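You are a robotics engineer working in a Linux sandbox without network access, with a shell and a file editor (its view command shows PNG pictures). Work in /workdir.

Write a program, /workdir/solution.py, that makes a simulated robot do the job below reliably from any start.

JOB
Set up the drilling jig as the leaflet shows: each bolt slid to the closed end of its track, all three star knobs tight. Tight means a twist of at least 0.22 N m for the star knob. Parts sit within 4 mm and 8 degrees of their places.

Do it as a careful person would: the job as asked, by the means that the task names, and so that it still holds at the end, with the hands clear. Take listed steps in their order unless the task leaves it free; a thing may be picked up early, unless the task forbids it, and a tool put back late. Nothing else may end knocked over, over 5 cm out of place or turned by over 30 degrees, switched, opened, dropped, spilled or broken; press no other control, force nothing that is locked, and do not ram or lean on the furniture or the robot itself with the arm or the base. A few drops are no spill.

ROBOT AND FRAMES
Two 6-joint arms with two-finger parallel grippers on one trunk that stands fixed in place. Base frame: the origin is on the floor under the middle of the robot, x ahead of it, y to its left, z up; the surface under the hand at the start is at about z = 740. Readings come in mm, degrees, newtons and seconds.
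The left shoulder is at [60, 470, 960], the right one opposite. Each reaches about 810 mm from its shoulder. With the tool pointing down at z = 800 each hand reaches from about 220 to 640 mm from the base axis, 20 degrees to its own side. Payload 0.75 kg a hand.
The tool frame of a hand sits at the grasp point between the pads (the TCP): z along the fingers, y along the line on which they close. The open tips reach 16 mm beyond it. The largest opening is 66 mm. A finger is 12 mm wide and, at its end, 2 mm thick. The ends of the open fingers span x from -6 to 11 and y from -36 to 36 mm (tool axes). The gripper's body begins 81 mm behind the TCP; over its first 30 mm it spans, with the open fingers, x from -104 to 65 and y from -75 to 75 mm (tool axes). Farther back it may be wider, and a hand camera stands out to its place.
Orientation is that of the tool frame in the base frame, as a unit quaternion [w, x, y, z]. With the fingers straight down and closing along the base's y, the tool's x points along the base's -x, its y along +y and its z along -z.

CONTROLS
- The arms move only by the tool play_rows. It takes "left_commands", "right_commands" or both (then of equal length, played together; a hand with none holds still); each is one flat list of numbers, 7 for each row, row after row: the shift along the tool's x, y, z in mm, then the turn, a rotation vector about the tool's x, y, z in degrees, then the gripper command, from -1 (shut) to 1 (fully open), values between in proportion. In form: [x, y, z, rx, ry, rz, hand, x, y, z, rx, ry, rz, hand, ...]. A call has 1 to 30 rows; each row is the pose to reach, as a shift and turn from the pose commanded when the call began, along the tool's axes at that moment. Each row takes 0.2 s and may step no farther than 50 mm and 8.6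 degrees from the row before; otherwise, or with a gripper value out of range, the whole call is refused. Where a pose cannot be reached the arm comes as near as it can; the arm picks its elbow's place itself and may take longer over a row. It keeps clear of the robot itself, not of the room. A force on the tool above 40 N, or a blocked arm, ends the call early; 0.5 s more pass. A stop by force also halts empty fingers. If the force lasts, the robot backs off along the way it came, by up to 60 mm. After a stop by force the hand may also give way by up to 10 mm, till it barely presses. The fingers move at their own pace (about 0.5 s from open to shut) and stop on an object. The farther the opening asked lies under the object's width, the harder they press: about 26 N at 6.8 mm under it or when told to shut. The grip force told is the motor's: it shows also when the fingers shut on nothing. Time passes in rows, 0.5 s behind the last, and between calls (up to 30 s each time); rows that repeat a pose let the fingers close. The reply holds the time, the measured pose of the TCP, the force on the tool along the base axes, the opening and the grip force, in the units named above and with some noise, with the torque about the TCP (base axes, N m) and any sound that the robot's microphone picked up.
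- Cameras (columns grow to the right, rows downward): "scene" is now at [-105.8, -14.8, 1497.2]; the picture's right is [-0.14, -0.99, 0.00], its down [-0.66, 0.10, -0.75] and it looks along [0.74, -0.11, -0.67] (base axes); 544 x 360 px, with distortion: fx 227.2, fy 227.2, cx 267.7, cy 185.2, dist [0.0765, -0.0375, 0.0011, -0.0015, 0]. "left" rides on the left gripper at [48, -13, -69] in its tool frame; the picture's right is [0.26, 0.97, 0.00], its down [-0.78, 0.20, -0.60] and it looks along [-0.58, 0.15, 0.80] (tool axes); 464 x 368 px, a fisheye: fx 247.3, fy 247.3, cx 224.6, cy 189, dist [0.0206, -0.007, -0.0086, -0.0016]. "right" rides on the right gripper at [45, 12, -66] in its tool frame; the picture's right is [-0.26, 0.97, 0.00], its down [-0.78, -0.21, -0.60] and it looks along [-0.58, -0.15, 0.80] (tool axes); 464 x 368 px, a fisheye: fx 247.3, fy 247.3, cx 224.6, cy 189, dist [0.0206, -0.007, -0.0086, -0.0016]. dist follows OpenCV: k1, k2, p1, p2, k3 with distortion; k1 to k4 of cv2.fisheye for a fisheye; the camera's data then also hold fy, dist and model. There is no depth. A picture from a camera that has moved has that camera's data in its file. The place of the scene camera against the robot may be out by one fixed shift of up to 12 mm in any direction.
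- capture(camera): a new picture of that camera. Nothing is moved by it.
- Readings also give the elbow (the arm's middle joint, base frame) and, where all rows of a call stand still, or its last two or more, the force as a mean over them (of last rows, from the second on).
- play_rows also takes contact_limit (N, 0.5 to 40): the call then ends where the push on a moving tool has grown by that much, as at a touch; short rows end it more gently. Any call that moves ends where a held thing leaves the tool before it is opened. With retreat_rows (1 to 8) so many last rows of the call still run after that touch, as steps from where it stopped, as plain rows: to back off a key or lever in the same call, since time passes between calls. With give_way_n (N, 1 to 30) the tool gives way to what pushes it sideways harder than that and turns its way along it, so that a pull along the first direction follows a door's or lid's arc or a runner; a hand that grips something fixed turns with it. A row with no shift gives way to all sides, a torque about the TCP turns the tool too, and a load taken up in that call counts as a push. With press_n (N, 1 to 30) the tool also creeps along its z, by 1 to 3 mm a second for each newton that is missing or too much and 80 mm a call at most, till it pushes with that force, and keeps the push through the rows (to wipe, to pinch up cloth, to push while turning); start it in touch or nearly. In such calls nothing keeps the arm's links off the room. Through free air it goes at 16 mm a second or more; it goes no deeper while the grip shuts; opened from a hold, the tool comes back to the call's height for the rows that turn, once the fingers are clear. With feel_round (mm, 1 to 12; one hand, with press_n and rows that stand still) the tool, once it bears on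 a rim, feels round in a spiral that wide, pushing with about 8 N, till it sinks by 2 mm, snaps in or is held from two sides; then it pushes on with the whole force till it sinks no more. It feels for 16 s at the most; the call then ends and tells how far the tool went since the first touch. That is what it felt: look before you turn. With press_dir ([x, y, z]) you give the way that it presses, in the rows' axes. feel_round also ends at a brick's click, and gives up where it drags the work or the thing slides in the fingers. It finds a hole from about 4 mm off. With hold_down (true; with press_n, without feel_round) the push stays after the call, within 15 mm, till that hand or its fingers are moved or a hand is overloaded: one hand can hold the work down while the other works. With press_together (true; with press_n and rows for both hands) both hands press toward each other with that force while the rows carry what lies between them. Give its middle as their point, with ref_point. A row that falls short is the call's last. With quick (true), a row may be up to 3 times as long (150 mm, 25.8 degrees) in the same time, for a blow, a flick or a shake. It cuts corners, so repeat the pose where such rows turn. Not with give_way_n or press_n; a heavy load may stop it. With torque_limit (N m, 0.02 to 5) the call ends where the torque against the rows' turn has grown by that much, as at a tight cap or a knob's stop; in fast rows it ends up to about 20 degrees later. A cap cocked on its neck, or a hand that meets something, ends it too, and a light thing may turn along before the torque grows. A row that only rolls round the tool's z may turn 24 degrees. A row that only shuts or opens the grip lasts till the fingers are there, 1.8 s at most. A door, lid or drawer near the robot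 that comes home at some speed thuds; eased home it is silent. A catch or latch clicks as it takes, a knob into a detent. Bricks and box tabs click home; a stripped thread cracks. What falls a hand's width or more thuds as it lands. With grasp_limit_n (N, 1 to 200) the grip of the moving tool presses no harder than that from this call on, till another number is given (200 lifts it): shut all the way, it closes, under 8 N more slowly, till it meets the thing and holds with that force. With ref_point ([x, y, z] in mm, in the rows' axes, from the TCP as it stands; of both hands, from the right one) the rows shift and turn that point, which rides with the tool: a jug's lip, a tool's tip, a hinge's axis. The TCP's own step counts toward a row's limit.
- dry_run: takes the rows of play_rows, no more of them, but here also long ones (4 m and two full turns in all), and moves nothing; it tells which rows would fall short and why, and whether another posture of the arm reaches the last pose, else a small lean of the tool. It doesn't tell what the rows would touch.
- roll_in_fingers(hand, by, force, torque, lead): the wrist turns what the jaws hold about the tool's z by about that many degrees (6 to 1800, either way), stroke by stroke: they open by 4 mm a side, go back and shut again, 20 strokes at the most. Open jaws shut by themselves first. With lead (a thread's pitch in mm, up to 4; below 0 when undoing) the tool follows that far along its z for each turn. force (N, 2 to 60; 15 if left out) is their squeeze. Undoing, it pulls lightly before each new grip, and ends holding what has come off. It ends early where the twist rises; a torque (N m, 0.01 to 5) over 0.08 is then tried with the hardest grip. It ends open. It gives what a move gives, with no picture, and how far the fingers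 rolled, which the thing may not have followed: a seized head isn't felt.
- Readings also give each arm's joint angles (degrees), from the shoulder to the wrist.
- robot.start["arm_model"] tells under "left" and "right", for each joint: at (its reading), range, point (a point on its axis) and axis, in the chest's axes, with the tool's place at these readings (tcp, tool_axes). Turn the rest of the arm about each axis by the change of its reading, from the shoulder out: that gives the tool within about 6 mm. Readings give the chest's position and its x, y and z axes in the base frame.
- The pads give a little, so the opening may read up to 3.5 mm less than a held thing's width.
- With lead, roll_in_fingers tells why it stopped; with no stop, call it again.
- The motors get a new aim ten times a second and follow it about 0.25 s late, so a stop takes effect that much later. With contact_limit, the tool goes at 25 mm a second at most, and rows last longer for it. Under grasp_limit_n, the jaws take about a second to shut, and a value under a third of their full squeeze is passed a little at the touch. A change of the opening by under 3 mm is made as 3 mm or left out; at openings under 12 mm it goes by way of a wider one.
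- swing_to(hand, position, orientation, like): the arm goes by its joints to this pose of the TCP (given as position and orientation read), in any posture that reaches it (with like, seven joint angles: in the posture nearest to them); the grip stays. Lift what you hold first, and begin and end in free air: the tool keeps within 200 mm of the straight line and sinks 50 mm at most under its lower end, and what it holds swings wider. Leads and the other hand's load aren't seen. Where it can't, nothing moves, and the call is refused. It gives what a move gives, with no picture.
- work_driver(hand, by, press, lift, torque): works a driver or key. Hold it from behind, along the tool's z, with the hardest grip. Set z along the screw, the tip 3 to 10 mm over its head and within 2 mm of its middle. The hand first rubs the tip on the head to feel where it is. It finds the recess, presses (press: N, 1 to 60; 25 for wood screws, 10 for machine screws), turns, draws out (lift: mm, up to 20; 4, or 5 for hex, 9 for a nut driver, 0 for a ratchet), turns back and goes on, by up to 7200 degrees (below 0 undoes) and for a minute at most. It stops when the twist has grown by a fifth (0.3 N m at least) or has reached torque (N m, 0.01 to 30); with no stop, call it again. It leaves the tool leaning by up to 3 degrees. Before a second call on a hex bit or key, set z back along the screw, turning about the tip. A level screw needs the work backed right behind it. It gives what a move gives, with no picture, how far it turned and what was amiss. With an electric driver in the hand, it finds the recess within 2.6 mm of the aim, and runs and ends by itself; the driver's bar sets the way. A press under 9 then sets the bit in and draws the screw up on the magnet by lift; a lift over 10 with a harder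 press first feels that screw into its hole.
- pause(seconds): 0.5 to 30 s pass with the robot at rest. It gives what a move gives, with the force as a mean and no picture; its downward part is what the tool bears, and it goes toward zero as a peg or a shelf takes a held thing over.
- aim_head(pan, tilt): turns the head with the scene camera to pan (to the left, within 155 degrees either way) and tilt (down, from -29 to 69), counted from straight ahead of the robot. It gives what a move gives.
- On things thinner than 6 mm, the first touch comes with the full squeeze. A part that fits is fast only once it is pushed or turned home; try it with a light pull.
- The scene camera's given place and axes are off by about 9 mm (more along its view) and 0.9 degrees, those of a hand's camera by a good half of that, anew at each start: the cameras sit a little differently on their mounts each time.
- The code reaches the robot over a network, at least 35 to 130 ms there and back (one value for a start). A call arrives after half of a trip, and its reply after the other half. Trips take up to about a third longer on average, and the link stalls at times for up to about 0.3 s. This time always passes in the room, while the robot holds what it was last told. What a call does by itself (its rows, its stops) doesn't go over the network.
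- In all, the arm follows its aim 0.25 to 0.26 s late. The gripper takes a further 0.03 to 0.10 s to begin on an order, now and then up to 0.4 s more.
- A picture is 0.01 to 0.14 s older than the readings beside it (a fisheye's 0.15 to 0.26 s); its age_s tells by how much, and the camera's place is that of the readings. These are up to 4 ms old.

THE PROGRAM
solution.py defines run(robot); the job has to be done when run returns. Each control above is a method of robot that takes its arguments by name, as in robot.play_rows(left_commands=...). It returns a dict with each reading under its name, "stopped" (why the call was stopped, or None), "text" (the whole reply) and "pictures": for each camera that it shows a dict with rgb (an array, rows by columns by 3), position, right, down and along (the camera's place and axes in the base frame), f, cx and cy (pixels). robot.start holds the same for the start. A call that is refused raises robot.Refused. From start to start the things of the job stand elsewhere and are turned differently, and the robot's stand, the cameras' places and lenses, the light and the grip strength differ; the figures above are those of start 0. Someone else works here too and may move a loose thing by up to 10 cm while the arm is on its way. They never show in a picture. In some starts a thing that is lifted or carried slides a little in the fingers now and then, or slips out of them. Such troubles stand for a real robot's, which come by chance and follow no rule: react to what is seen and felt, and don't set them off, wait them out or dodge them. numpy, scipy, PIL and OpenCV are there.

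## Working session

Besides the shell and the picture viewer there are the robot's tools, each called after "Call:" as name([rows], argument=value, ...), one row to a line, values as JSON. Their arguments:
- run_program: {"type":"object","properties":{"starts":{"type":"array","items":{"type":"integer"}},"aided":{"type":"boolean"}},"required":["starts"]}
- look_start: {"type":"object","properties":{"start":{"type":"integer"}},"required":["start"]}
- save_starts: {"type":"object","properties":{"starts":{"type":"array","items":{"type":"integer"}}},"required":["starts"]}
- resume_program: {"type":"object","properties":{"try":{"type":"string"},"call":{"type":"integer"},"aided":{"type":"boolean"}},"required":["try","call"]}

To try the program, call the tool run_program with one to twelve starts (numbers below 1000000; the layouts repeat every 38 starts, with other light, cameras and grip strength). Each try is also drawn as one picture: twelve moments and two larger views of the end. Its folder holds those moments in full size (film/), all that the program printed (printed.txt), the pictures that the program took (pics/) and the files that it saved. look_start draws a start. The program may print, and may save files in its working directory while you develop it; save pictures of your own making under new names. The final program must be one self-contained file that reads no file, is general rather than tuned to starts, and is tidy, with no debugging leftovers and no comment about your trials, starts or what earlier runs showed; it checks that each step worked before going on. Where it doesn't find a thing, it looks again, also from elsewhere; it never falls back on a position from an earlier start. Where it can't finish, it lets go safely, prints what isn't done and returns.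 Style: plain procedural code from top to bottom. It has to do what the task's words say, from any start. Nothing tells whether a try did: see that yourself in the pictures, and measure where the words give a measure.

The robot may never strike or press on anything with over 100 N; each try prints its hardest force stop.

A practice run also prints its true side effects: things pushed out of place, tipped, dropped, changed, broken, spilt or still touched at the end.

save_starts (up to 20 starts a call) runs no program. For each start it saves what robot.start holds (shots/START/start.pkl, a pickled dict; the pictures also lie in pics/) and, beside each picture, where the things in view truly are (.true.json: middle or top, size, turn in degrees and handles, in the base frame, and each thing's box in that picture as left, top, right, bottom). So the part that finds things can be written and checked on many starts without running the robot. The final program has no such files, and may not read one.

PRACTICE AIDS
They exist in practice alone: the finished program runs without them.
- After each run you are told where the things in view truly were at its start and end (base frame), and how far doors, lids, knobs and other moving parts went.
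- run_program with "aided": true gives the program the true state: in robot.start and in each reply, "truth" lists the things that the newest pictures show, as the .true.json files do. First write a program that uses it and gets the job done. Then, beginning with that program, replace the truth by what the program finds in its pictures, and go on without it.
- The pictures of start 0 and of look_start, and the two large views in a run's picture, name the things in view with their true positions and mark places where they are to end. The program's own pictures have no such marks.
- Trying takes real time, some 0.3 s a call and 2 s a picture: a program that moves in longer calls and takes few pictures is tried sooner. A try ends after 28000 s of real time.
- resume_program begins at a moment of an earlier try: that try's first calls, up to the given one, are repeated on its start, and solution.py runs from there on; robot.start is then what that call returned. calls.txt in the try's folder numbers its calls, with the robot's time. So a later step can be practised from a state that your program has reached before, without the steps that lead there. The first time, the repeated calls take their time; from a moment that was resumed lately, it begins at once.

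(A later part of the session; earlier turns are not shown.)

```bash
cd /workdir && sed -n 1020,1500p final.py
```

```text
    if with_base:
        sunk = [(box(x - 6, x + 6, -100, TRACK_END, 0, 0), 0.5) for x in (-TRACK_X, TRACK_X)]
        sunk += [(box(-x, x, -y, y, 0, 0) + [*POCKET, 0], POCKET_DEPTH) for x, y in ((48, 19), (27, 27))]
        for outline, depth in [(BASE['bodies'][0], 0)] + sunk:
            heights[footprint(apply(cell['base'], outline))] = TABLE + BASE_TOP - depth
    things = [(FIXTURES[name], pose) for name, pose in cell['fixtures'].items()]
    for model, pose in things + [(KINDS[part['kind']], part['pose']) for part in parts]:
        for body in model['bodies']:
            points = apply(pose, body)
            heights = np.maximum(heights, footprint(points) * np.float32(points[:, 2].max()))
    return heights


def others(cell, part=None):
    """The parts that lie about or are fitted, except one."""
    return [other for other in cell['parts'] if other is not part and other['state'] != 'held']


def fitted(cell, kind):
    return next((part for part in cell['parts'] if part['kind'] == kind and part['state'] == 'fitted'), None)


def on_base(cell, part):
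    x, y, z = spot(inv(cell['base']), *centre(part))
    return abs(x) < 150 and abs(y) < 100 and z > BASE_TOP


def gap_to_base(bases, part):
    """How far a part lies outside the base's outline, with the base at one pose or at many."""
    return (np.abs(apply(inv(bases) @ part['pose'], KINDS[part['kind']]['corners'])[..., :2]) - [150, 100]).max(-1).min(-1)


def screens_of(cell, but=None):
    """The solids of all parts but one, in the room's frame."""
    return [planes @ inv(part['pose']) for part in cell['parts'] if part is not but
            for planes in KINDS[part['kind']]['solids']]


def clearness(view, points, margin=10):
    """How well a view shows some points: 0 where they are hidden or outside it."""
    free = cv2.erode(view['free'], np.ones((2 * margin + 1,) * 2, np.uint8), borderValue=0)
    uv = np.clip(pixels(view, points), -1, 1000)
    return sample(free, uv[:, None])[:, 0] * (200 / norm(points - spot(view['eye']), axis=1)) ** 4


def corner_strength(view):
    du, dv = view['slopes']
    weight = cv2.erode(view['free'], np.ones((5, 5), np.uint8)) / ((du * du + dv * dv).sum(2) + 0.04 ** 2)
    a, b, c = (cv2.GaussianBlur(x.sum(2) * weight, (0, 0), 6) for x in (du * du, du * dv, dv * dv))
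    return (a + c) / 2 - np.hypot((a - c) / 2, b)


def redness(view):
    return cv2.GaussianBlur(np.maximum(view['tone'][..., 2] - 0.55, 0) * view['free'], (0, 0), 10)


def leads(cell, views, cue, count):
    """The places over the table where a cue is strongest."""
    points = lattice(np.arange(cell['edge'] + 25, 800, 5), span(580, 5), [TABLE + 20])
    points = points[height_at(height_map(cell, []), points) < TABLE + 60]
    weights = np.array([clearness(view, points) for view in views])
    values = np.array([sample(cue(view), pixels(view, points)[:, None])[:, 0] for view in views])
    strength = (weights * values).sum(0) / (weights.sum(0) + 0.15)
    found = []
    while len(found) < count and strength.max() > 0.02:
        found.append(points[strength.argmax()])
        strength[norm(points - found[-1], axis=1) < 28] = 0
    return found


def weigh(views, kind, pose, roughness=1.6):
    """Fit a part from a rough pose; its match is taken view by view, as views never quite agree.

    Any long edge resembles a lying bolt, so its head and tip have to show.
    """
    model, grain = KINDS[kind], GRAIN[kind] * (roughness if len(views) == 1 else 1)
    prior = belief(pose, model['middle'], [8, 8, 3, 8, 8, 15])
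    pose = refine(views, model, pose, prior, (3 * grain, 2 * grain, grain + 1, 3))['pose']
    prior = belief(pose, model['middle'], [2] * 6)
    fits = [refine([view], model, pose, prior, (4, 3, 2)) for view in views]
    match = np.mean([(fit['match'], fit['all round']) for fit in fits])
    if kind == 'bolt' and tilt(pose) > 45:
        ends = np.mean([refine([view], BOLT_ENDS, fit['pose'], 50 * prior, (2,))['match'] for view, fit in zip(views, fits)])
        match *= np.clip(4 * ends - 0.4, 0, 1)
    return {'kind': kind, 'pose': pose, 'state': 'loose', 'match': match}


def propped(ground, pose):
    """The pose of the insert if it rests there with one side on a board's edge."""
    around = lattice(span(24, 4), span(24, 4), [0])
    heights = height_at(ground, around + spot(pose))
    axis = unit(np.cross((heights - heights.mean()) @ around, UP))
    lean = np.degrees(np.arctan2(np.ptp(heights), 33))
    return nudge([*pose[:2, 3], heights.max() - 1, *lean * axis]) @ turn('z', heading(pose))


def recognise(cell, views, kind, point, radius, but=None):
    """The best fit of a part of one kind that lies, in any way, within a radius of a point.

    The insert is taken to stand on edge only where it has been handled.
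    """
    shown = [clearness(view, np.array([point]), 12)[0] + 1e-9 for view in views]
    views = [views[k] for k in np.argsort(shown)[::-1][:2] if shown[k] > 0.2 * max(shown)]
    ground = height_map(cell, [part for part in others(cell, but) if part['kind'] in ('fence', 'insert')])
    shifts = lattice(span(radius, GRAIN[kind]), span(radius, GRAIN[kind]), [0])
    shifts = shifts[norm(shifts, axis=1) <= radius * 1.15]
    shifts[:, 2] = height_at(ground, shifts + point) - height_at(ground, point)
    ways, costs = resting(kind, 5 if kind == 'fence' else 15)
    handled = but is not None or any(norm((place - point)[:2]) < 120 for place in cell['last seen'])
    poses = shift(*point[:2], height_at(ground, point)) @ ways[(costs == 0) | (kind != 'insert' or handled)]
    guesses = [pose for _, pose in sweep(views, KINDS[kind], poses, shifts, 0.75 * GRAIN[kind], 4)]
    if kind == 'insert':
        guesses += [pose for pose in (propped(ground, pose) for pose in guesses if tilt(pose) < 1) if 1 < tilt(pose) < 50]
    parts = [weigh(views, kind, pose) for pose in guesses]
    for part in parts:
        part['match'] *= any(clearness(view, centre(part)[None], 8)[0] > 0.05 for view in views)
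    return max(parts, key=lambda part: part['match'])


def missing(cell, kind):
    return COUNTS[kind] - sum(part['kind'] == kind for part in cell['parts'])


def taken(cell, point, margin):
    """Whether a point lies at a small part that is known already, or where a closer look showed nothing."""
    places = [centre(part) for part in others(cell) if part['kind'] != 'fence'] + cell['false leads']
    return any(norm((place - point)[:2]) < margin for place in places)


def explain(cell, views):
    """Fit the large things to some views; return copies of the views without those things' edges."""
    spread, reaches = [12, 12, 3, 1, 1, 4], (20, 14, 9, 6, 4, 3)
    for name, pose in cell['fixtures'].items():
        fit = refine(views, FIXTURES[name], pose, spread, reaches, screens=screens_of(cell))
        if fit['all round'] > 0.1:
            cell['fixtures'][name] = flat(*fit['pose'][:2, 3], heading(fit['pose']))
    things = [(FIXTURES[name], pose) for name, pose in cell['fixtures'].items()] + [(BASE, cell['base'])]
    for part in others(cell):
        if part['kind'] == 'fence':
            if part['state'] == 'loose':
                part['pose'] = refine(views, KINDS['fence'], part['pose'], spread, reaches)['pose']
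            things.append((KINDS['fence'], part['pose']))
    edges = [apply(pose, np.r_[model['at'], np.array(convex(model['bodies'][0], ANY, 4))[:, :3]]) for model, pose in things]
    sheet = apply(cell['fixtures']['leaflet'], FIXTURES['leaflet']['at'])
    plain = []
    for view in views:
        unknown = np.ones(view['free'].shape, np.uint8)
        for u, v in pixels(view, np.concatenate(edges)).round().astype(int):
            cv2.circle(unknown, (u, v), 4, 0, -1)
        cv2.fillPoly(unknown, [pixels(view, sheet).round().astype(np.int32)], 0)
        plain.append(dict(view, slopes=[slope * unknown[..., None] for slope in view['slopes']]))
    return plain


def gather(cell, views):
    """Add the missing small parts that some views show to the list of parts."""
    plain = explain(cell, views)
    tiles = lattice(np.arange(cell['edge'] + 60, 720, 70), span(560, 70), [TABLE])
    shown = np.max([clearness(view, tiles) for view in views], 0)
    tiles = [tiles[k] for k in np.argsort(tiles[:, 1]) if shown[k] > 0.2]
    corners = leads(cell, plain, corner_strength, 12)
    for kind, places, radius in (('fence', tiles, 44), ('stop', leads(cell, views, redness, 2), 21), ('knob', corners, 18),
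                                 ('bolt', corners, 22), ('insert', tiles, 44)):
        found = []
        for point in places:
            if sum(part['match'] > CONVINCING[kind] + 0.15 for part in found) >= missing(cell, kind):
                break
            if places is tiles or not taken(cell, point, 26):
                part = recognise(cell, plain if places is tiles else views, kind, point, radius)
                if kind == 'bolt' and on_base(cell, part):
                    part['match'] = min(part['match'], 1.7 * recognise(cell, plain, kind, centre(part), 4)['match'])
                if kind == 'bolt' and tilt(part['pose']) > 45:
                    part['match'] -= max(0.12 - 0.04 * cell['vain searches'], 0)
                rivals = [other['match'] for other in found if norm(centre(other) - centre(part)) < 20]
                if part['match'] > max(rivals + [CONVINCING[kind]]) and not taken(cell, centre(part), 18):
                    found = [other for other in found if norm(centre(other) - centre(part)) >= 20] + [part]
        cell['parts'] += sorted(found, key=lambda part: -part['match'])[:missing(cell, kind)]


def table_edge(view):
    """How far ahead the table begins."""
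    model = shape(line([0, -450, 0], [0, 450, 0], [1, 0, 0], BRIGHT, 80))
    steps = sweep([view], model, [flat(300, 0, yaw) for yaw in span(6, 1)], lattice(span(120, 3), [0], [0]), 5, 6)
    return max(pose[0, 3] for score, pose in steps if score >= 0.65 * steps[0][0])


def find_large_things(cell, view):
    """Find the boards, the leaflet, the fence and the table's edge in the scene camera's view."""
    for name, middle in (('knob board', (500, 300)), ('fence board', (500, -300)), ('leaflet', (820, 0))):
        cell['fixtures'][name] = in_scene(view, FIXTURES[name], (*middle, TABLE), range(-130, -49, 5))['pose']
    cell['edge'] = table_edge(view)
    fit = in_scene(view, KINDS['fence'], (490, -250, TABLE + BOARD_TOP), range(0, 360, 6))
    if missing(cell, 'fence') and fit['match'] > CONVINCING['fence']:
        cell['parts'].append({'kind': 'fence', 'pose': fit['pose'], 'state': 'loose', 'match': fit['match']})


# ---------------------------------------------------------------- planning

REGRASP, CRAMPED, HOPELESS = 4.0, 10.5, 40.0
FEET_UNDER_FENCE = lattice([-135, 135], [85], [0])


def terrain(heights):
    """A height map widened to suit the fine, coarser and coarsest points of the gripper's outline."""
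    return np.array([widen(heights, radius) for radius in (3, 8, 24)])


def clearance(land, poses, points, coarseness):
    """How high the lowest of some points that ride with each pose stays over the land."""
    world = apply(poses, points)
    index = cells(world)
    return (world[..., 2] - land[coarseness.astype(int), index[..., 0], index[..., 1]]).min(-1)


def spread_for(width):
    """How far to open the fingers around a part."""
    return np.minimum(width + 20, FULL_WIDTH)


def tool_costs(arm, tools, openings, land=None):
    """How awkward some tool poses are, in reach, in lean and in room for the gripper."""
    lean = 180 - tilt(tools)
    cost, upright = np.full(lean.shape, np.inf), (lean < 56) & (np.abs(tools[..., 2, 1]) < 0.4)
    cost[upright] = strain(arm, tools[upright])
    cost += (lean / 45) ** 2 + 8 * tools[..., 2, 1] ** 2
    if land is not None:
        good = np.isfinite(cost)
        openings = np.minimum(np.broadcast_to(openings, cost.shape)[good], FULL_WIDTH)
        room = clearance(land, tools[good], gripper_points(openings), GRIPPER[:, 4])
        cost[good] += np.where(room < -16, np.inf, np.maximum(-room - 1, 0) + 2 * np.maximum(-room - 8, 0))
    return cost


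def grip_costs(arm, kind, poses, land=None, play=20.0):
    """The cost of each grip (last axis) on each twin (last but one) of a part at some poses."""
    kind = KINDS[kind]
    tools = poses[..., None, None, :, :] @ kind['twins'][:, None] @ kind['grips']
    return tool_costs(arm, tools, kind['widths'] + play, land) + kind['costs']


def poor_view(tools, side):
    """The cost of a hand's camera standing elsewhere than on one side of the tool; a longer vector counts more."""
    return norm(side) - unit(tools[..., :2, 0]) @ side[:2]


def fitting_costs(arm, step, base, land=None):
    """The cost of each grip on each twin for fitting a part to the base at one pose or at many."""
    kind = KINDS[step['kind']]
    cost = grip_costs(arm, step['kind'], base[..., None, :, :] @ step['way'], land, 8.0).max(-3)
    cost += ((180 - tilt(kind['grips'])) / (12 if step['kind'] == 'bolt' else 35)) ** 2
    cost += poor_view(step['seat'] @ kind['twins'][:, None] @ kind['grips'], step['camera'])
    return cost + np.where(kind['costs'] > 0, np.inf, 0)


def pushing_costs(arm, step, base, length, land=None):
    """The cost of each way to push a bolt the last length of its track, with the base at one pose or at many."""
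    tools = np.array([step['seat'] @ shift(y=-y) for y in np.linspace(length, 0, 2 if land is None else 5)])[:, None] @ PUSHES
    cost = tool_costs(arm, base[..., None, None, :, :] @ tools, PUSH_OPENING, land).max(-2)
    return cost + poor_view(tools[-1], 0.5 * unit(spot(step['seat'])[:2] * np.abs(step['seat'][:2, 0]))) + 2 * PUSHES[:, 0, 1] ** 2


def staging_spots(cell, part):
    """Some level, open places on which a part can be set down: for each arm, and where both come near."""
    heights = height_map(cell, others(cell, part))
    points = lattice(np.arange(cell['edge'] + 45, 600, 10), span(500, 10), [0])
    points[:, 2] = height_at(heights, points)
    level = height_at(widen(heights, 32) + widen(-heights, 28), points) < 0.2
    level &= (points[:, 2] < TABLE + BASE_TOP + 1) & (points[:, 2] != TABLE + BASE_TOP - POCKET_DEPTH)
    points = points[level]
    clutter = sum(np.minimum(height_at(widen(heights, radius), points) - points[:, 2], 40) for radius in (50, 90))
    left, right = (norm((points - shoulder(side))[:, :2], axis=1) for side in SIDES)
    away = norm(points - centre(part), axis=1) + norm(points - spot(cell['base']), axis=1)
    spots = []
    for cost in (np.abs(left - 440) + 0.4 * away, np.abs(right - 440) + 0.4 * away,
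                 np.maximum(left + 40, right) * 3, np.maximum(left, right + 40) * 3):
        cost = cost + 1.5 * clutter
        for _ in range(2 * bool(len(points))):
            spots.append(points[cost.argmin()])
            cost[norm(points - spots[-1], axis=1) < 45] = np.inf
    return np.unique(np.reshape(spots, (-1, 3)), axis=0)


def plan(cell, step, part):
    """The first move on the cheapest way to get a part into a hand that can fit it.

    The move names the arm, the twin and grip to take, and where to set the part down; None there means to fit it.
    """
    kind, arms = part['kind'], [cell[side] for side in SIDES]
    land = terrain(height_map(cell, others(cell, part)))
    taking = np.array([grip_costs(arm, kind, part['pose'], land) for arm in arms])
    taking += 2 * np.bincount(part.get('missed', []), minlength=taking.shape[2])
    fitting = np.array([fitting_costs(arm, step, cell['base'], land).min(0) for arm in arms])
    onward, stages = fitting, []
    if kind != 'fence' and (taking.min(1) + fitting).min() > REGRASP:
        ways, extra = resting(kind, 20)
        stages = np.concatenate([shift(*point) @ ways for point in staging_spots(cell, part)] + [ways[:0]])
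        holding = np.array([grip_costs(arm, kind, stages, land).min(1) for arm in arms])
        for _ in range(3):
            left_to_do = REGRASP + np.resize(extra, len(stages)) + (holding + onward[:, None]).min((0, 2))
            laying = holding + left_to_do[:, None]
            onward = np.minimum(fitting, laying.min(1, initial=np.inf))
    total = taking + onward[:, None]
    a, twin, grip = np.unravel_index(total.argmin(), total.shape)
    stage = None if fitting[a, grip] <= onward[a, grip] else stages[laying[a, :, grip].argmin()]
    return {'cost': total.min(), 'part': part, 'arm': arms[a], 'twin': twin, 'grip': grip, 'stage': stage}


def at_one_go(steps):
    """The next step and the knobs that follow it: the base should stay put while the fence or the stop lies loose."""
    count = 1
    while count < len(steps) and steps[count]['kind'] == 'knob':
        count += 1
    return steps[:count]


def work_cost(cell, steps, bases):
    """How awkward the steps are with the base at some poses, counting parts that need handing over.

    The next steps count most, as the base can be moved again later. It must not come near to tipping over the table's edge,
    nor stay close beside a part that it hems in.
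    """
    total = np.maximum(cell['edge'] + 72 - bases[..., 0, 3], 0) / 3
    total += np.maximum(cell['edge'] - apply(bases, FEET_UNDER_FENCE)[..., 0].min(-1), 0) / 15
    total += sum(np.maximum(55 - gap_to_base(bases, part), 0) / 2 for part in others(cell) if part.get('hemmed in'))
    for k, step in enumerate(steps):
        costs = []
        for side in SIDES:
            cost = fitting_costs(cell[side], step, bases).min(-2)
            if step['kind'] == 'fence':
                cost += sum(grip_costs(cell[side], 'fence', part['pose'])[0] for part in others(cell) if part['kind'] == 'fence')
            elif (side == 'left') != (step['kind'] in ('bolt', 'knob')):
                cost += 1.5
            costs.append(cost.min(-1))
        cost = np.minimum(*costs)
        if step['kind'] == 'bolt':
            cost += np.minimum(*(pushing_costs(cell[side], step, bases, step['length']).min(-1) for side in SIDES))
            cost += np.clip((cell['edge'] + 40 - spot(bases @ step['way'][1])[..., 0]) / 20, 0, 2)
        total += np.minimum(cost, HOPELESS) if k < len(at_one_go(steps)) else (0.3 + 0.7 * 0.6 ** k) * np.minimum(cost, 12)
    return total


def crowding(heights, bases):
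    """For the base at some poses: whether it would touch something, nearly touch it, or have a track's mouth blocked."""
    area, mouths = lattice(span(150, 12.5), span(100, 12.5), [0]), lattice([-TRACK_X, TRACK_X], [-115, -130], [0])
    return [height_at(widen(heights, margin), apply(bases, points)).max(-1) > TABLE + limit
            for points, margin, limit in ((area, 2, 1), (area, 12, 1), (mouths, 25, 12))]


def better_place(cell, steps):
    """The nearby pose of the base that suits the steps best, its cost, and the cost of leaving the base alone."""
    here = np.array([*cell['base'][:2, 3], heading(cell['base'])])
    places = lattice(np.arange(cell['edge'] + 72, max(here[0], 480) + 1, 15), here[1] + span(120, 20), here[2] + span(60, 10))
    bases, halfway = (np.array([flat(*place) for place in column]) for column in (places, (places + here) / 2))
    loose = [part for part in cell['parts'] if part['state'] == 'loose' and not on_base(cell, part)]
    boards, heights = height_map(cell, [part for part in loose if part['kind'] == 'fence'], False), height_map(cell, loose, False)
    roomy, (_, shoves, blocked_mouth) = ~crowding(boards, bases)[1], crowding(heights, bases)
    effort = norm((places - here)[:, :2], axis=1) / 100 + np.abs(places - here)[:, 2] / 15
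    effort += 4 * crowding(heights, halfway)[0] + 8 * shoves + np.maximum(cell['edge'] + 115 - places[:, 0], 0) / 25
    mouth_cost = 6 * (fitted(cell, 'fence') is None and steps[0]['kind'] != 'fence')
    effort += mouth_cost * blocked_mouth
    chosen = np.nonzero(roomy)[0]
    cost = np.concatenate([work_cost(cell, steps, bases[part]) for part in np.array_split(chosen, 1 + len(chosen) // 100)])
    staying = work_cost(cell, steps, cell['base']) + mouth_cost * crowding(heights, cell['base'])[2]
    if not len(chosen):
        return cell['base'], staying, staying
    best = (cost + effort[chosen]).argmin()
    return bases[chosen[best]], cost[best] + effort[chosen[best]], staying


# ---------------------------------------------------------------- going, looking, taking and setting down

def make_room(cell, arm):
    for side in SIDES:
        if cell[side] is not arm:
            park(cell[side])


def go(cell, arm, goal, **options):
    """Travel to a pose, high enough for the gripper and its load to clear everything on the way."""
    make_room(cell, arm)
    points = gripper_points(max(arm['width'], arm['opening']))
    if arm['load']:
        points = np.r_[points, apply(inv(arm['grip']), KINDS[arm['load']['kind']]['at'][::4])]
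    land = widen(height_map(cell, others(cell)), 24)[None]
    way = sweep_of(arm, tool(arm), goal)
    needed = way[:, 2, 3] - clearance(land, way, points, np.zeros(len(points)))
    travel(arm, goal, min(needed.max() + 18, TABLE + 230), **options)


def look_at(cell, point, distance, arm=None, unlike=None):
    """Take a view of a point with a free hand, from a direction unlike a given one; return the arm and the view."""
    land, choices = terrain(height_map(cell, others(cell))), []
    for arm in [arm] if arm else [cell[side] for side in SIDES]:
        poses, cost = viewpoints(arm, point, distance, TABLE + 40)
        q, sight = joints_for(arm, poses), unit(spot(poses @ arm['mount']) - point)
        cost += np.abs(q[:, [3, 5]]).sum(1) / 120 + np.abs(q - arm['q']).max(1) / 200 + 3 * np.abs(sight[:, 2] - 0.9)
        cost += np.maximum(25 - clearance(land, poses, gripper_points(FULL_WIDTH), GRIPPER[:, 4]), 0)
        if unlike is not None:
            cost -= 4 * np.minimum(norm(sight - unit(unlike - point), axis=1), 0.6)
        choices += [(cost.min(), arm, poses[cost.argmin()])] if len(poses) else []
    if not choices or min(choice[0] for choice in choices) > 15:
        if distance > 300:
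            raise Trouble('a place on the table cannot be looked at')
        return look_at(cell, point, distance + 45, None, unlike)
    _, arm, pose = min(choices, key=lambda choice: choice[0])
    arm['opening'] = FULL_WIDTH
    go(cell, arm, pose, rest=2)
    return arm, snap(arm)


def take_stock(cell):
    """Look over the table until every part is accounted for, first where one was last seen, and each time from other places."""
    zones = [lattice([380, 500, 620], [240 * s, 410 * s], [TABLE + 10])[[0, 2, 4, 5, 3, 1]] for s in (1, -1)]
    zones += [lattice([350, 470, 590], [-80, 80], [TABLE + 10])[[1, 3, 5, 4, 2, 0]]]
    for near in cell['last seen'][-1:]:
        zones.sort(key=lambda zone: norm(zone.mean(0) - near))
        zones.insert(0, lattice(near[0] + span(50, 100), near[1] + span(50, 100), [TABLE + 10])[[0, 1, 3, 2]])
    aside = np.r_[circle(30, 5)[2 * cell['vain searches'] % 5], 0] * (cell['vain searches'] > 0)
    for zone in zones:
        if any(missing(cell, kind) for kind in COUNTS):
            gather(cell, [look_at(cell, point + aside, 235)[1] for point in zone])
    if any(missing(cell, kind) for kind in COUNTS):
        cell['vain searches'] += 1
        cell['false leads'].clear()
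    else:
        cell['vain searches'] = 0


def move_base(cell, pose):
    """Note a new pose of the base, and so of all that is fitted to it or stands on it."""
    base = flat(*pose[:2, 3], heading(pose))
    for part in others(cell):
        if part['state'] == 'fitted' or on_base(cell, part):
            part['pose'] = base @ inv(cell['base']) @ part['pose']
    cell['base'] = base


def see_base(cell, view):
    """The pose of the base, and of the fence with it once that is on, as one close view has it."""
    fence, spread, reaches = fitted(cell, 'fence'), [6, 6, 2.5, 0.8, 0.8, 3], (16, 12, 8, 5, 3, 2, 2)
    model = joined(BASE, fence_shape(inv(cell['base']) @ fence['pose'])) if fence else BASE
    screens = screens_of(cell, fence)
    fit = refine([view], model, cell['base'], spread, reaches, screens=screens)
    for x, y in ((0, 0), (0, -6), (0, 6), (-6, 0), (6, 0)):
        nearby = refine([view], model, cell['base'] @ shift(x, y), spread, reaches[2:], screens=screens)
        fit = nearby if merit(nearby) > merit(fit) + 0.02 * bool(x or y) else fit
    for reach, step, angle, enough in ((12, 2, 3, 0.62), (48, 4, 24, 0.52), (120, 6, 42, 0.42)):
        if merit(fit) < enough:
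            poses = [cell['base'] @ turn('z', yaw) for yaw in span(angle, step / 2)]
            wider = search([view], model, poses, lattice(span(reach, step), span(reach, step), [0]), step, spread, 6, reaches, screens)
            fit = wider if merit(wider) > max(merit(fit) + 0.04, 0.3) + reach / 1200 else fit
    if fit['match'] < 0.32:
        raise Trouble('the base is not where it was')
    move_base(cell, fit['pose'])
    return fit['pose']


def nearest_twin(kind, pose, like):
    twins = pose @ KINDS[kind]['twins']
    return twins[(twins[:, :3, :3] * like[:3, :3]).sum((1, 2)).argmax()]


def see_loose(cell, view, part):
    """Find a loose part again in a close view; where it lies square, hold the fit to that."""
    model = KINDS[part['kind']]
    seen = max((weigh([view], part['kind'], part['pose'], roughness) for roughness in (1.6, 0.5)), key=lambda fit: fit['match'])
    seen['match'] += 0.03
    seen = max(seen, recognise(cell, [view], part['kind'], centre(part), 12, part), key=lambda fit: fit['match'])
    if seen['match'] < CONVINCING[part['kind']]:
        return False
    pose = nearest_twin(part['kind'], seen['pose'], part['pose'])
    ups = np.array([(way @ twin)[2, :3] for way, *_ in model['rests'] for twin in model['twins']]) @ pose[:3, :3].T
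    up = ups[ups[:, 2].argmax()]
    if up[2] > np.cos(np.radians(5)):
        middle = spot(pose, *model['middle'])
        level = shift(*middle) @ nudge([0, 0, 0, *np.degrees(np.cross(up, UP))]) @ shift(*-middle) @ pose
        prior = belief(level, model['middle'], [4, 4, 2, 0.8, 0.8, 8])
        pose = refine([view], model, pose, prior, (4, 3, 2, 2), level)['pose']
    part.update(pose=pose, match=seen['match'])
    return True
```

```bash
cd /workdir && sed -n 1500,1980p final.py
```

```text
def lose(cell, part):
    """Strike a part off the list, so that it is searched for."""
    cell['parts'] = [other for other in cell['parts'] if other is not part]
    cell['last seen'].append(centre(part))


def close_on(arm, goal, width):
    """Go to a pose along the fingers and shut them; tell whether they hold something that wide."""
    glide(arm, goal @ shift(z=-22), rest=1)
    settle(arm, goal @ shift(z=-22), within=(1.5, 4))
    glide(arm, goal, step=6, rest=1, free=False)
    if pressing(arm, (0, 0, 16)) > 3.5:
        relieve(arm)
    set_fingers(arm, 0)
    return width - 6 < arm['width'] < width + 5


def take(cell, move):
    """Look at a part and grip it as planned; False if it lies so differently that the plan is void."""
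    arm, part = move['arm'], move['part']
    model = KINDS[part['kind']]
    grip, width = model['twins'][move['twin']] @ model['grips'][move['grip']], model['widths'][move['grip']]
    planned = part['pose'] @ grip
    part.setdefault('missed', []).append(move['grip'])
    arm['opening'] = spread_for(width)
    go(cell, arm, reachable(arm, planned @ shift(z=-48)), rest=2)
    view = snap(arm)
    if not see_loose(cell, view, part):
        if not see_loose(cell, look_at(cell, centre(part), 190, arm, spot(view['eye']))[1], part):
            lose(cell, part)
            cell['false leads'].append(centre(part))
            raise Trouble(f"the {part['kind']} is not where it was")
        arm['opening'] = spread_for(width)
        go(cell, arm, reachable(arm, planned @ shift(z=-48)), rest=2)
    goal = part['pose'] @ grip
    change = gap(planned, goal)
    if norm(change[:3]) > 15 or norm(change[3:]) > 10:
        part['missed'].pop()
        return False
    if not close_on(arm, reachable(arm, goal), width):
        let_go(arm, spread_for(width))
        return False
    part['missed'].pop()
    x, _, z, _, pitch, _ = gap(part['pose'] @ grip, tool(arm))
    arm.update(load=part, hold=grip, grip=grip @ nudge([x, 0, z, 0, pitch, 0]), span=width)
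    if part['kind'] == 'fence':
        cell.setdefault('home of the fence', part['pose'])
    part.update({'state': 'held', 'hemmed in': False})
    glide(arm, reachable(arm, shift(z=25) @ tool(arm)), step=8, rest=1)
    return True


def holding(arm):
    return abs(arm['width'] - arm['span']) < 6.5


def see_load(arm, view):
    """Check how the held part sits between the fingers."""
    part = arm['load']
    model, pose = KINDS[part['kind']], view['tool'] @ inv(arm['grip'])
    pad = spot(arm['grip'], PAD_X, 0, 10)
    prior = belief(pose, pad, [2, 0.6, 2, 1.2, 3, 5 if part['kind'] in ('bolt', 'knob') else 1.2], view['tool'])
    fit = refine([view], model, pose, prior, (10, 7, 5, 3, 2, 2))
    if fit['match'] < 0.5:
        poses = [view['tool'] @ shift(PAD_X, 0, 10) @ turn('y', angle) @ shift(-PAD_X, 0, -10) @ inv(arm['grip'])
                 for angle in span(0 if part['kind'] == 'bolt' else 24, 4)]
        shifts = lattice(span(9, 1.5), [0], span(9, 1.5)) @ view['tool'][:3, :3].T
        slid = search([view], model, poses, shifts, 1.2, prior, 5, (7, 5, 3, 2, 2))
        if slid['match'] > max(fit['match'] + 0.1, 0.45) and slid['found'] > 1.3 * fit['found']:
            fit = slid
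    if not holding(arm):
        raise Trouble(f"the {part['kind']} has left the fingers")
    part['pose'] = fit['pose'] if fit['match'] > 0.2 else pose
    arm['grip'] = inv(part['pose']) @ view['tool']


def let_go(arm, opening, state='loose'):
    """Open the fingers and draw them straight up."""
    if arm['load']:
        arm['load'].update(pose=tool(arm) @ inv(arm['grip']), state=state)
        arm['load'] = None
    set_fingers(arm, opening)
    glide(arm, reachable(arm, shift(z=40) @ tool(arm)), step=8, rest=1)


def set_down(cell, arm, stage):
    """Lay the held part at a twin of a pose."""
    part = arm['load']
    twins = stage @ KINDS[part['kind']]['twins']
    tools = twins @ arm['grip']
    cramp = tool_costs(arm, tools, spread_for(arm['span']), terrain(height_map(cell, others(cell))))
    stage = twins[(np.minimum(cramp, 60) + np.minimum(strain(arm, tools), 99) + ((180 - tilt(tools)) / 15) ** 2).argmin()]
    go(cell, arm, reachable(arm, shift(z=22) @ stage @ arm['grip']), rest=2)
    see_load(arm, snap(arm))
    try:
        glide(arm, reachable(arm, shift(z=-7) @ stage @ arm['grip']), step=5, rest=2, free=False)
    finally:
        let_go(arm, spread_for(arm['span']))
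    part['pose'] = shift(*(centre(part) - spot(stage, *KINDS[part['kind']]['middle']))[:2]) @ stage


def safe_place(cell, arm):
    """Where the hand can lay a part as it holds it now: in a way of lying if possible, else just as it hangs."""
    part, model = arm['load'], KINDS[arm['load']['kind']]
    if part['kind'] == 'fence':
        return cell['home of the fence']
    ways, extra = resting(part['kind'], 20)
    hanging = [grounded(model['corners'], turn('z', yaw) @ DOWN @ inv(arm['grip'])) for yaw in range(0, 360, 30)]
    stages = np.concatenate([shift(*point) @ np.r_[ways, hanging] for point in staging_spots(cell, part)])
    tools, land = stages[:, None] @ model['twins'] @ arm['grip'], terrain(height_map(cell, others(cell)))
    cost = tool_costs(arm, tools, spread_for(arm['span']), land).min(1) + np.resize(np.r_[extra, np.full(12, 8)], len(stages))
    return stages[(cost + np.maximum(cell['edge'] + 100 - stages[:, 0, 3], 0) / 30).argmin()]


def fetch(cell, step):
    """Get a part for a step into a hand that can fit it, setting it down and taking it anew as needed.

    One that lies on the base is in the way, and is taken first.
    """
    for _ in range(12):
        parts = [part for part in cell['parts'] if part['kind'] == step['kind'] and part['state'] == 'loose']
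        move = min((plan(cell, step, part) for part in parts), default={'cost': np.inf},
                   key=lambda move: move['cost'] - 20 * on_base(cell, move['part']))
        part = move.get('part')
        if part and move['cost'] > CRAMPED and not (part.get('hemmed in') or on_base(cell, part)) and gap_to_base(cell['base'], part) < 30:
            part['hemmed in'] = True
            raise Trouble(f"the {step['kind']} lies too near the base")
        if not np.isfinite(move['cost']):
            for part in parts:
                lose(cell, part)
            raise Trouble(f"no {step['kind']} can be brought to its place")
        if take(cell, move):
            if move['stage'] is None:
                return move['arm']
            set_down(cell, move['arm'], move['stage'])
        elif len(part['missed']) > 3:
            lose(cell, part)
            cell['false leads'].append(centre(part))
            break
    raise Trouble(f"the {step['kind']} could not be taken")


# ---------------------------------------------------------------- drawing the base within reach

def handles(cell):
    """Where the base can be pinched: beside a track with a finger in its slot, or in front of the empty pocket."""
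    found = [grip for s in (-1, 1) for y in span(60, 20) - 15
             for grip in pinches((s * 129, y, BASE_TOP - 4), (90, 270), span(40, 10), 13, 55.5, 0.6)]
    if not any(part['state'] == 'fitted' for part in cell['parts']):
        found += pinches((POCKET[0], -84, BASE_TOP - 4), (0, 180), span(30, 10), 12, 52)
    return tuple(map(np.array, zip(*found)))


def drag_base(cell, target):
    """Slide the base toward a pose, by the handle at which it has least tendency to swing.

    A side that hangs over the table's edge catches on it, so that side is raised to go back.
    """
    grips, openings, extra = handles(cell)
    way = np.array([cell['base']] + between(cell['base'], target, 2))
    x, y, *_, spin = gap(cell['base'], target)
    levers, gyration = spot(grips)[:, :2], 95.0
    swing = gyration ** 2 * np.radians(spin) - (levers[:, 0] * y - levers[:, 1] * x)
    tools, land = way[:, None] @ grips, terrain(height_map(cell, others(cell), False))
    extra = extra + (swing / 5000) ** 2 + ((180 - tilt(tools[0])) / 35) ** 2
    extra += np.maximum(4 - clearance(land, tools, gripper_points(openings), GRIPPER[:, 4]).min(0), 0)
    overhang = cell['edge'] - apply(way[::len(way) - 1], BASE['bodies'][0])[..., 0].min(1)
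    raised = overhang[0] > max(overhang[1] + 3, 10)
    extra += raised * (tools[0, :, 0, 3] - tools[0, :, 0, 3].min()) / 25
    costs = np.array([strain(cell[side], tools).max(0) + extra for side in SIDES])
    a, k = np.unravel_index(costs.argmin(), costs.shape)
    if costs[a, k] > HOPELESS:
        if np.hypot(x, y) + abs(spin) < 20:
            raise Trouble('the base cannot be drawn nearer')
        return drag_base(cell, way[1])
    arm = cell[list(SIDES)[a]]
    arm['opening'] = openings[k]
    go(cell, arm, reachable(arm, tools[0, k] @ shift(z=-45)), rest=2)
    base = see_base(cell, snap(arm))
    if norm(gap(way[0], base)) > 15:
        return
    goal = base @ grips[k]
    poise(arm, shift(z=9) @ goal, (0, 0, 14))
    trim(arm, goal, (0, 0, 14), 1)
    ease(arm, -(offset(tool(arm), goal, (0, 0, 14))[2] + 2) * UP, rest=2)
    set_fingers(arm, 0)
    if arm['width'] > openings[k] - 25:
        count = 2 + int((np.hypot(x, y) + 3 * abs(spin)) / 7)
        path = [shift(z=11 if raised else -2) @ pose for pose in [base] * 4 + between(base, target, count)]
        drive(arm, joints_for(arm, np.array(path) @ grips[k]), False, rest=2)
        lag = offset(tool(arm), path[-1] @ grips[k], (0, 0, 14))
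        ease(arm, np.r_[np.clip(-lag[:2], -20, 20), -13 * raised], 7, rest=2)
        move_base(cell, tool(arm) @ inv(grips[k]))
    let_go(arm, openings[k])
    see_base(cell, look_at(cell, spot(cell['base'], z=BASE_TOP), 200, arm)[1])
    swept = np.array(between(base, cell['base'], 6))
    for part in others(cell):
        if part['state'] == 'loose' and not on_base(cell, part) and gap_to_base(swept, part).min() < -3:
            lose(cell, part)
    take_stock(cell)


def arrange_base(cell, steps):
    """Slide the base until the steps that remain, and above all the next one, are comfortably within reach."""
    loose_part_on = bool(steps[0].get('clamps')) and steps[0]['part'] is None
    for attempt in range(6):
        if steps[0]['kind'] != 'insert' and work_cost(cell, at_one_go(steps), cell['base']) < 1.5 + 1.5 * len(at_one_go(steps)):
            break
        target, moving, staying = better_place(cell, steps)
        if staying < moving + 1 + attempt + 1.5 * cell['vain drags'] + 5 * loose_part_on:
            break
        try:
            drag_base(cell, target)
        except Trouble:
            cell['vain drags'] += 1
            raise


# ---------------------------------------------------------------- fitting the parts

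PECKS = [(0, 0, 0), (0, 0, 0), (0, -1.4, 0), (-1.4, 0, 0), (0, 1.4, 0), (1.4, 0, 0), (0, 0, 0.6), (0, 0, -0.6),
         (0, 0, 0), (-1.5, -1.5, 0), (1.5, -1.5, 0), (-1.5, 1.5, 0), (1.5, 1.5, 0)]
WIGGLE = np.r_[np.c_[circle(3, 8), np.tile([1, 1, -1, -1], 2)], np.zeros((1, 3))]


def see_jig(cell, view):
    """The pose of the base as one close view has it, and as the fence and the stop imply it once they are on."""
    jig = dict.fromkeys(('base', 'fence', 'stop'), see_base(cell, view))
    fence, stop = fitted(cell, 'fence'), fitted(cell, 'stop')
    if fence:
        spread, reaches = [1.2, 1.5, 0.4, 0.2, 0.2, 0.7], (5, 3, 2, 2)
        jig['base'] = refine([view], BASE, jig['base'], spread, reaches, screens=screens_of(cell))['pose']
        expected = jig['fence'] @ inv(cell['base']) @ fence['pose']
        fit = refine([view], KINDS['fence'], expected, spread, reaches, screens=screens_of(cell, fence))
        jig['fence'] = jig['stop'] = fit['pose'] @ inv(SEATS['fence'])
    if stop:
        fit = refine([view], KINDS['stop'], jig['fence'] @ SEATS['stop'], [3, 1, 0.8, 0.5, 0.5, 2], (10, 7, 5, 3, 2, 2),
                     screens=screens_of(cell, stop))
        if fit['match'] > 0.3:
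            jig['stop'] = fit['pose'] @ inv(SEATS['stop'])
    return jig


def best_way(cell, arm, step):
    """The way of a step, with the held part turned to the twin that suits the arm and its camera best."""
    ways = step['way'] @ KINDS[step['kind']]['twins'][:, None]
    tools = cell['base'] @ ways @ arm['grip']
    cost = tool_costs(arm, tools, arm['span'] + 8, terrain(height_map(cell, others(cell)))).max(1)
    if not np.isfinite(cost.min()):
        raise Trouble(f"{step['name']} cannot be fitted as it is held")
    return ways[(cost + 2 * poor_view(ways[:, 0] @ arm['grip'], step['camera'])).argmin()]


def sight(cell, arm, step):
    """Look at the held part and the jig together; return the jig's pose as what bears the part implies it."""
    view = snap(arm)
    see_load(arm, view)
    slid = offset(arm['grip'], arm['hold'], (PAD_X, 0, 10))
    if norm(slid[:3]) > 12 or norm(slid[3:]) > 14:
        raise Trouble(f"{step['name']} has slid in the fingers")
    jig = see_jig(cell, view)
    if step['on'] == 'stop' and jig['stop'] is jig['fence']:
        raise Trouble('the stop is not where it was')
    return jig[step['on']]


def sink(arm, goal, point, height, stride=2.5):
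    """Lower the held part to a height over the goal, with a wiggle where it is held up; tell whether it got there."""
    wiggles = 0
    for _ in range(16):
        off = offset(tool(arm), goal, point)
        if off[2] < height:
            return True
        if pressing(arm, point) < 1 + stride:
            trim(arm, goal, point, 2 * (height < 0 < off[2]) + (off[2] > 12))
            ease(arm, -min(stride, off[2] - height + 2) * UP)
        elif wiggles < 2:
            swivel(arm, point, WIGGLE)
            wiggles += 1
        else:
            break
    return False


def thread_on(cell, arm, step):
    """Lower the held part until it has passed the rim of its pocket or the tips of its bolts.

    Return the tool's pose at the seat, and the point of the tool that has to be lined up with it.
    """
    seat = best_way(cell, arm, step)[-1]
    go(cell, arm, cell['base'] @ shift(z=step['rim'] + 22) @ seat @ arm['grip'], rest=2)
    jig, middle = sight(cell, arm, step), step['leads'].mean(0)
    for x, y, yaw in PECKS:
        rim = shift(*spot(seat, *middle) + 0.7 * step['lean']) @ flat(x, y, yaw, step['rim']) @ shift(*-spot(seat, *middle)) @ seat
        poise(arm, jig @ shift(z=5.5) @ rim @ arm['grip'], spot(inv(arm['grip']), *middle))
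        jig = sight(cell, arm, step)
        goal, point = jig @ rim @ arm['grip'], spot(inv(arm['grip']), *middle)
        if norm(offset(tool(arm), goal, point)[:2]) < 3.5 and sink(arm, goal, point, -4.5):
            jig = sight(cell, arm, step)
            heights = apply(inv(jig @ rim) @ arm['load']['pose'], step['leads'])[:, 2]
            if heights.max() < -1.8:
                return jig @ shift(*1.5 * step['lean']) @ seat @ arm['grip'], spot(inv(arm['grip']), *middle)
        ease(arm, (10 + pressing(arm, point)) * UP)
    raise Trouble(f"{step['name']} does not go on")


def lay_in(cell, arm, step):
    """Lower the insert into its pocket, or the fence or the stop over the bolts."""
    for _ in range(3):
        goal, point = thread_on(cell, arm, step)
        sink(arm, goal, point, 2.2, 5)
        if offset(tool(arm), goal, point)[2] < 4.5:
            step['part'] = arm['load']
            let_go(arm, arm['span'] + 10, 'fitted')
            step['part']['pose'] = nearest_twin(step['kind'], cell['base'] @ step['seat'], step['part']['pose'])
            return
    raise Trouble(f"{step['name']} does not go down to its seat")


def see_fitted(cell, view, part, guesses, shifts, spread):
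    """Find a fitted part among some guessed poses and shifts."""
    fit = search([view], KINDS[part['kind']], guesses, shifts, 1.2, spread, 4, (8, 6, 4, 3, 2, 2), screens_of(cell, part))
    return fit


def give_up_on(cell, step, fit, reason):
    """Take a part that is not in its place for a loose or a lost one, so that the step is begun anew."""
    if fit['match'] > 0.5:
        step['part'].update(pose=fit['pose'], state='loose')
    else:
        lose(cell, step['part'])
    step['part'] = None
    raise Trouble(f"{step['name']} {reason}")


def base_under_fence(cell, view):
    """The pose of the base from its own edges alone."""
    guess, shifts = see_base(cell, view), lattice(span(9, 1.5), span(9, 1.5), [0])
    poses = [guess @ turn('z', yaw) for yaw in span(4, 0.8)]
    return search([view], BASE, poses, shifts, 1.2, [4, 4, 0.8, 0.3, 0.3, 2], 4, (6, 4, 3, 2, 2), screens_of(cell))['pose']


def see_laid(cell, view, step):
    """Find the insert, the fence or the stop, wherever along the tracks it lies; return the fit and its pose on the seat."""
    part = step['part']
    for reach in (step['play'], 3)[:1 + (step['kind'] == 'fence')]:
        seat = (base_under_fence(cell, view) if step['kind'] == 'fence' else see_jig(cell, view)[step['on']]) @ step['seat']
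        guess = seat if reach == step['play'] else seat @ inv(cell['base'] @ step['seat']) @ part['pose']
        poses = [guess @ turn('z', yaw) for yaw in span(min(reach / 4, 6), 0.75)]
        shifts = np.outer(np.arange(1.5, -reach, -1.5), seat[:3, :3] @ step['toward'])
        fit = see_fitted(cell, view, part, poses, shifts, step['spread'])
        lying = inv(seat) @ fit['pose']
        beside = lying[:3, 3] - (lying[:3, 3] @ step['toward']) * step['toward']
        fit['seated'] = fit['match'] > 0.3 and abs(beside[2]) < 3.5 and norm(beside[:2]) < 6 and tilt(lying) < 5
        if fit['seated']:
            part['pose'] = cell['base'] @ step['seat'] @ flat(*lying[:2, 3], heading(lying), 0)
    return fit, lying


def shortfall(step, lying):
    """How far a laid part keeps a bolt from the closed end of its track."""
    return ((step['leads'] - apply(lying, step['leads'])) @ step['toward']).max()


def inspect(cell, step):
    """See that a part lies flat on its seat, from several places if need be; return its shortfall."""
    eye, fits = None, []
    for _ in range(3):
        view = look_at(cell, centre(step['part']), 190, None, eye)[1]
        (fit, lying), eye = see_laid(cell, view, step), spot(view['eye'])
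        if fit['seated']:
            return shortfall(step, lying)
        fits.append(fit)
    step['done'] = False
    give_up_on(cell, step, max(fits, key=merit), 'does not lie on its seat')


def draw_home(cell, step):
    """Take the weight of the fence or the stop, and carry it along with its bolts to the closed end."""
    part, model, arms = step['part'], KINDS[step['kind']], [cell[side] for side in SIDES]
    land = terrain(height_map(cell, others(cell, part)))
    costs = np.array([grip_costs(arm, step['kind'], part['pose'], land) + fitting_costs(arm, step, cell['base'], land) for arm in arms])
    a, _, k = np.unravel_index(costs.argmin(), costs.shape)
    if not np.isfinite(costs.min()):
        raise Trouble(f"{step['name']} cannot be reached")
    arm, grip, width = arms[a], model['grips'][k], model['widths'][k]
    arm['opening'] = spread_for(width)
    go(cell, arm, reachable(arm, part['pose'] @ grip @ shift(z=-48)), rest=2)
    fit, lying = see_laid(cell, snap(arm), step)
    if fit['seated'] and close_on(arm, fit['pose'] @ grip, width):
        point, start = spot(inv(grip), *step['leads'].mean(0)), tool(arm)
        for _ in range(8):
            if offset(tool(arm), start, point)[2] < 1:
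                ease(arm, 1.3 * UP)
        goal = fit['pose'] @ inv(lying) @ shift(*2.5 * step['toward']) @ inv(fit['pose']) @ start
        glide(arm, goal @ inv(start) @ aimed(arm), step=2, rest=1, free=False)
        trim(arm, goal, point, 2)
        lower(arm, goal, point, 0.3)
        part['pose'] = cell['base'] @ step['seat']
    let_go(arm, spread_for(width))


def check_seat(cell, step):
    """Make sure that a laid part is on its seat, with its bolts at the closed ends."""
    for attempt in range(5):
        if inspect(cell, step) < 1.8 + 0.3 * attempt:
            return
        draw_home(cell, step)
    raise Trouble(f"{step['name']} does not reach the closed end")


# ---------------------------------------------------------------- the bolts

NOSE, LIGHT_GRIP, TIPPED = shift(y=11), 2.5, 8.5
SHAKE = np.array([[1 / 3, 0.8, 2], [2 / 3, 0, -2], [1, -0.8, 2], [1, 0, -2], [1, 0, 0]])


def see_standing(cell, arm, guess, reach, angle):
    """Find a bolt that stands on the base, within some reach and angle of a guess."""
    view = snap(arm)
    base = see_base(cell, view)
    pose = base @ flat(*spot(inv(base) @ guess, z=20)[:2], heading(inv(base) @ guess), BASE_TOP)
    poses = [pose @ turn('z', yaw) for yaw in span(angle, angle / 5)]
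    fit = search([view], KINDS['bolt'], poses, lattice(span(reach, 1), span(reach, 1), [0]), 1.2,
                 [2, 2, 0.1, 1, 0.5, angle / 2], 4, (6, 4, 3, 2, 2))
    return fit['pose'] if fit['match'] > 0.25 else pose


def stand_up(cell, arm, step):
    """Stand the held bolt on the base and grip it anew: it is then upright, its head has been seen, and the base tells its height."""
    stand, bolt = step['way'][0], arm['load']
    go(cell, arm, shift(z=18) @ cell['base'] @ stand @ arm['grip'], rest=2)
    view = snap(arm)
    see_load(arm, view)
    goal = see_base(cell, view) @ stand @ arm['grip']
    glide(arm, shift(z=4) @ goal, step=6, rest=1)
    lower(arm, goal, spot(inv(arm['grip'])), -7)
    relieve(arm)
    bolt.update(pose=tool(arm) @ inv(arm['grip']), state='loose')
    arm['load'] = None
    set_fingers(arm, 44)
    bolt['pose'] = see_standing(cell, arm, bolt['pose'], 4, 25)
    glide(arm, bolt['pose'] @ arm['hold'], step=4, rest=1)
    trim(arm, bolt['pose'] @ arm['hold'], (PAD_X, 0, 10), 2)
    set_fingers(arm, 0)
    if not holding(arm):
        raise Trouble('the bolt has fallen over')
    arm['load'], bolt['state'] = bolt, 'held'
    bolt['pose'] = see_standing(cell, arm, bolt['pose'], 2, 1)
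    arm['grip'] = inv(bolt['pose']) @ tool(arm)


def nose_at(gate, pose, arm):
    """How far the front of the held bolt's head is beside, inside and above a track's mouth, and how it is turned."""
    return gap(gate, pose @ inv(arm['grip']) @ NOSE)[[0, 1, 2, 5]]


def jog(arm, gate, way, side, ahead, yaw):
    """Move the lightly held bolt a little along the mouth's axes, by the arm and by the wrist, and shake it."""
    moves = SHAKE[:, :1] * [side, ahead, yaw] + np.insert(SHAKE[:, 1:], 1, 0, 1)
    feed(arm, spot(inv(arm['grip']) @ NOSE), gate[:3, :3] @ way, moves @ turn('z', heading(gate))[:3, :3].T, grasp_limit_n=LIGHT_GRIP)


def feed_in(arm, gate, until, level):
    """Lean the head on the end of its track, let it down until it slips in, and follow it with the wrist.

    The base may slide rather than hold the head up, so above a level the head is let down in any case.
    """
    depth, halts = -99, 0
    for _ in range(24):
        before = depth
        _, depth, height, _ = nose_at(gate, tool(arm), arm)
        side, aim, _, yaw = nose_at(gate, slack(arm), arm)
        descend = height > level or (2 < before and depth < min(before + 0.6, 5) and height > -2)
        halts = halts + 1 if depth < before + 0.3 and not descend else 0
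        if depth > until or halts > 3 or arm['width'] > TIPPED:
            break
        ahead = min(depth + 2.6, 6 if height > level + 0.7 else 99) - aim
        jog(arm, gate, -UP * descend * np.clip(0.5 + (height - level) / 5, 0.5, 1.2), -0.7 * side, ahead, -yaw)
```

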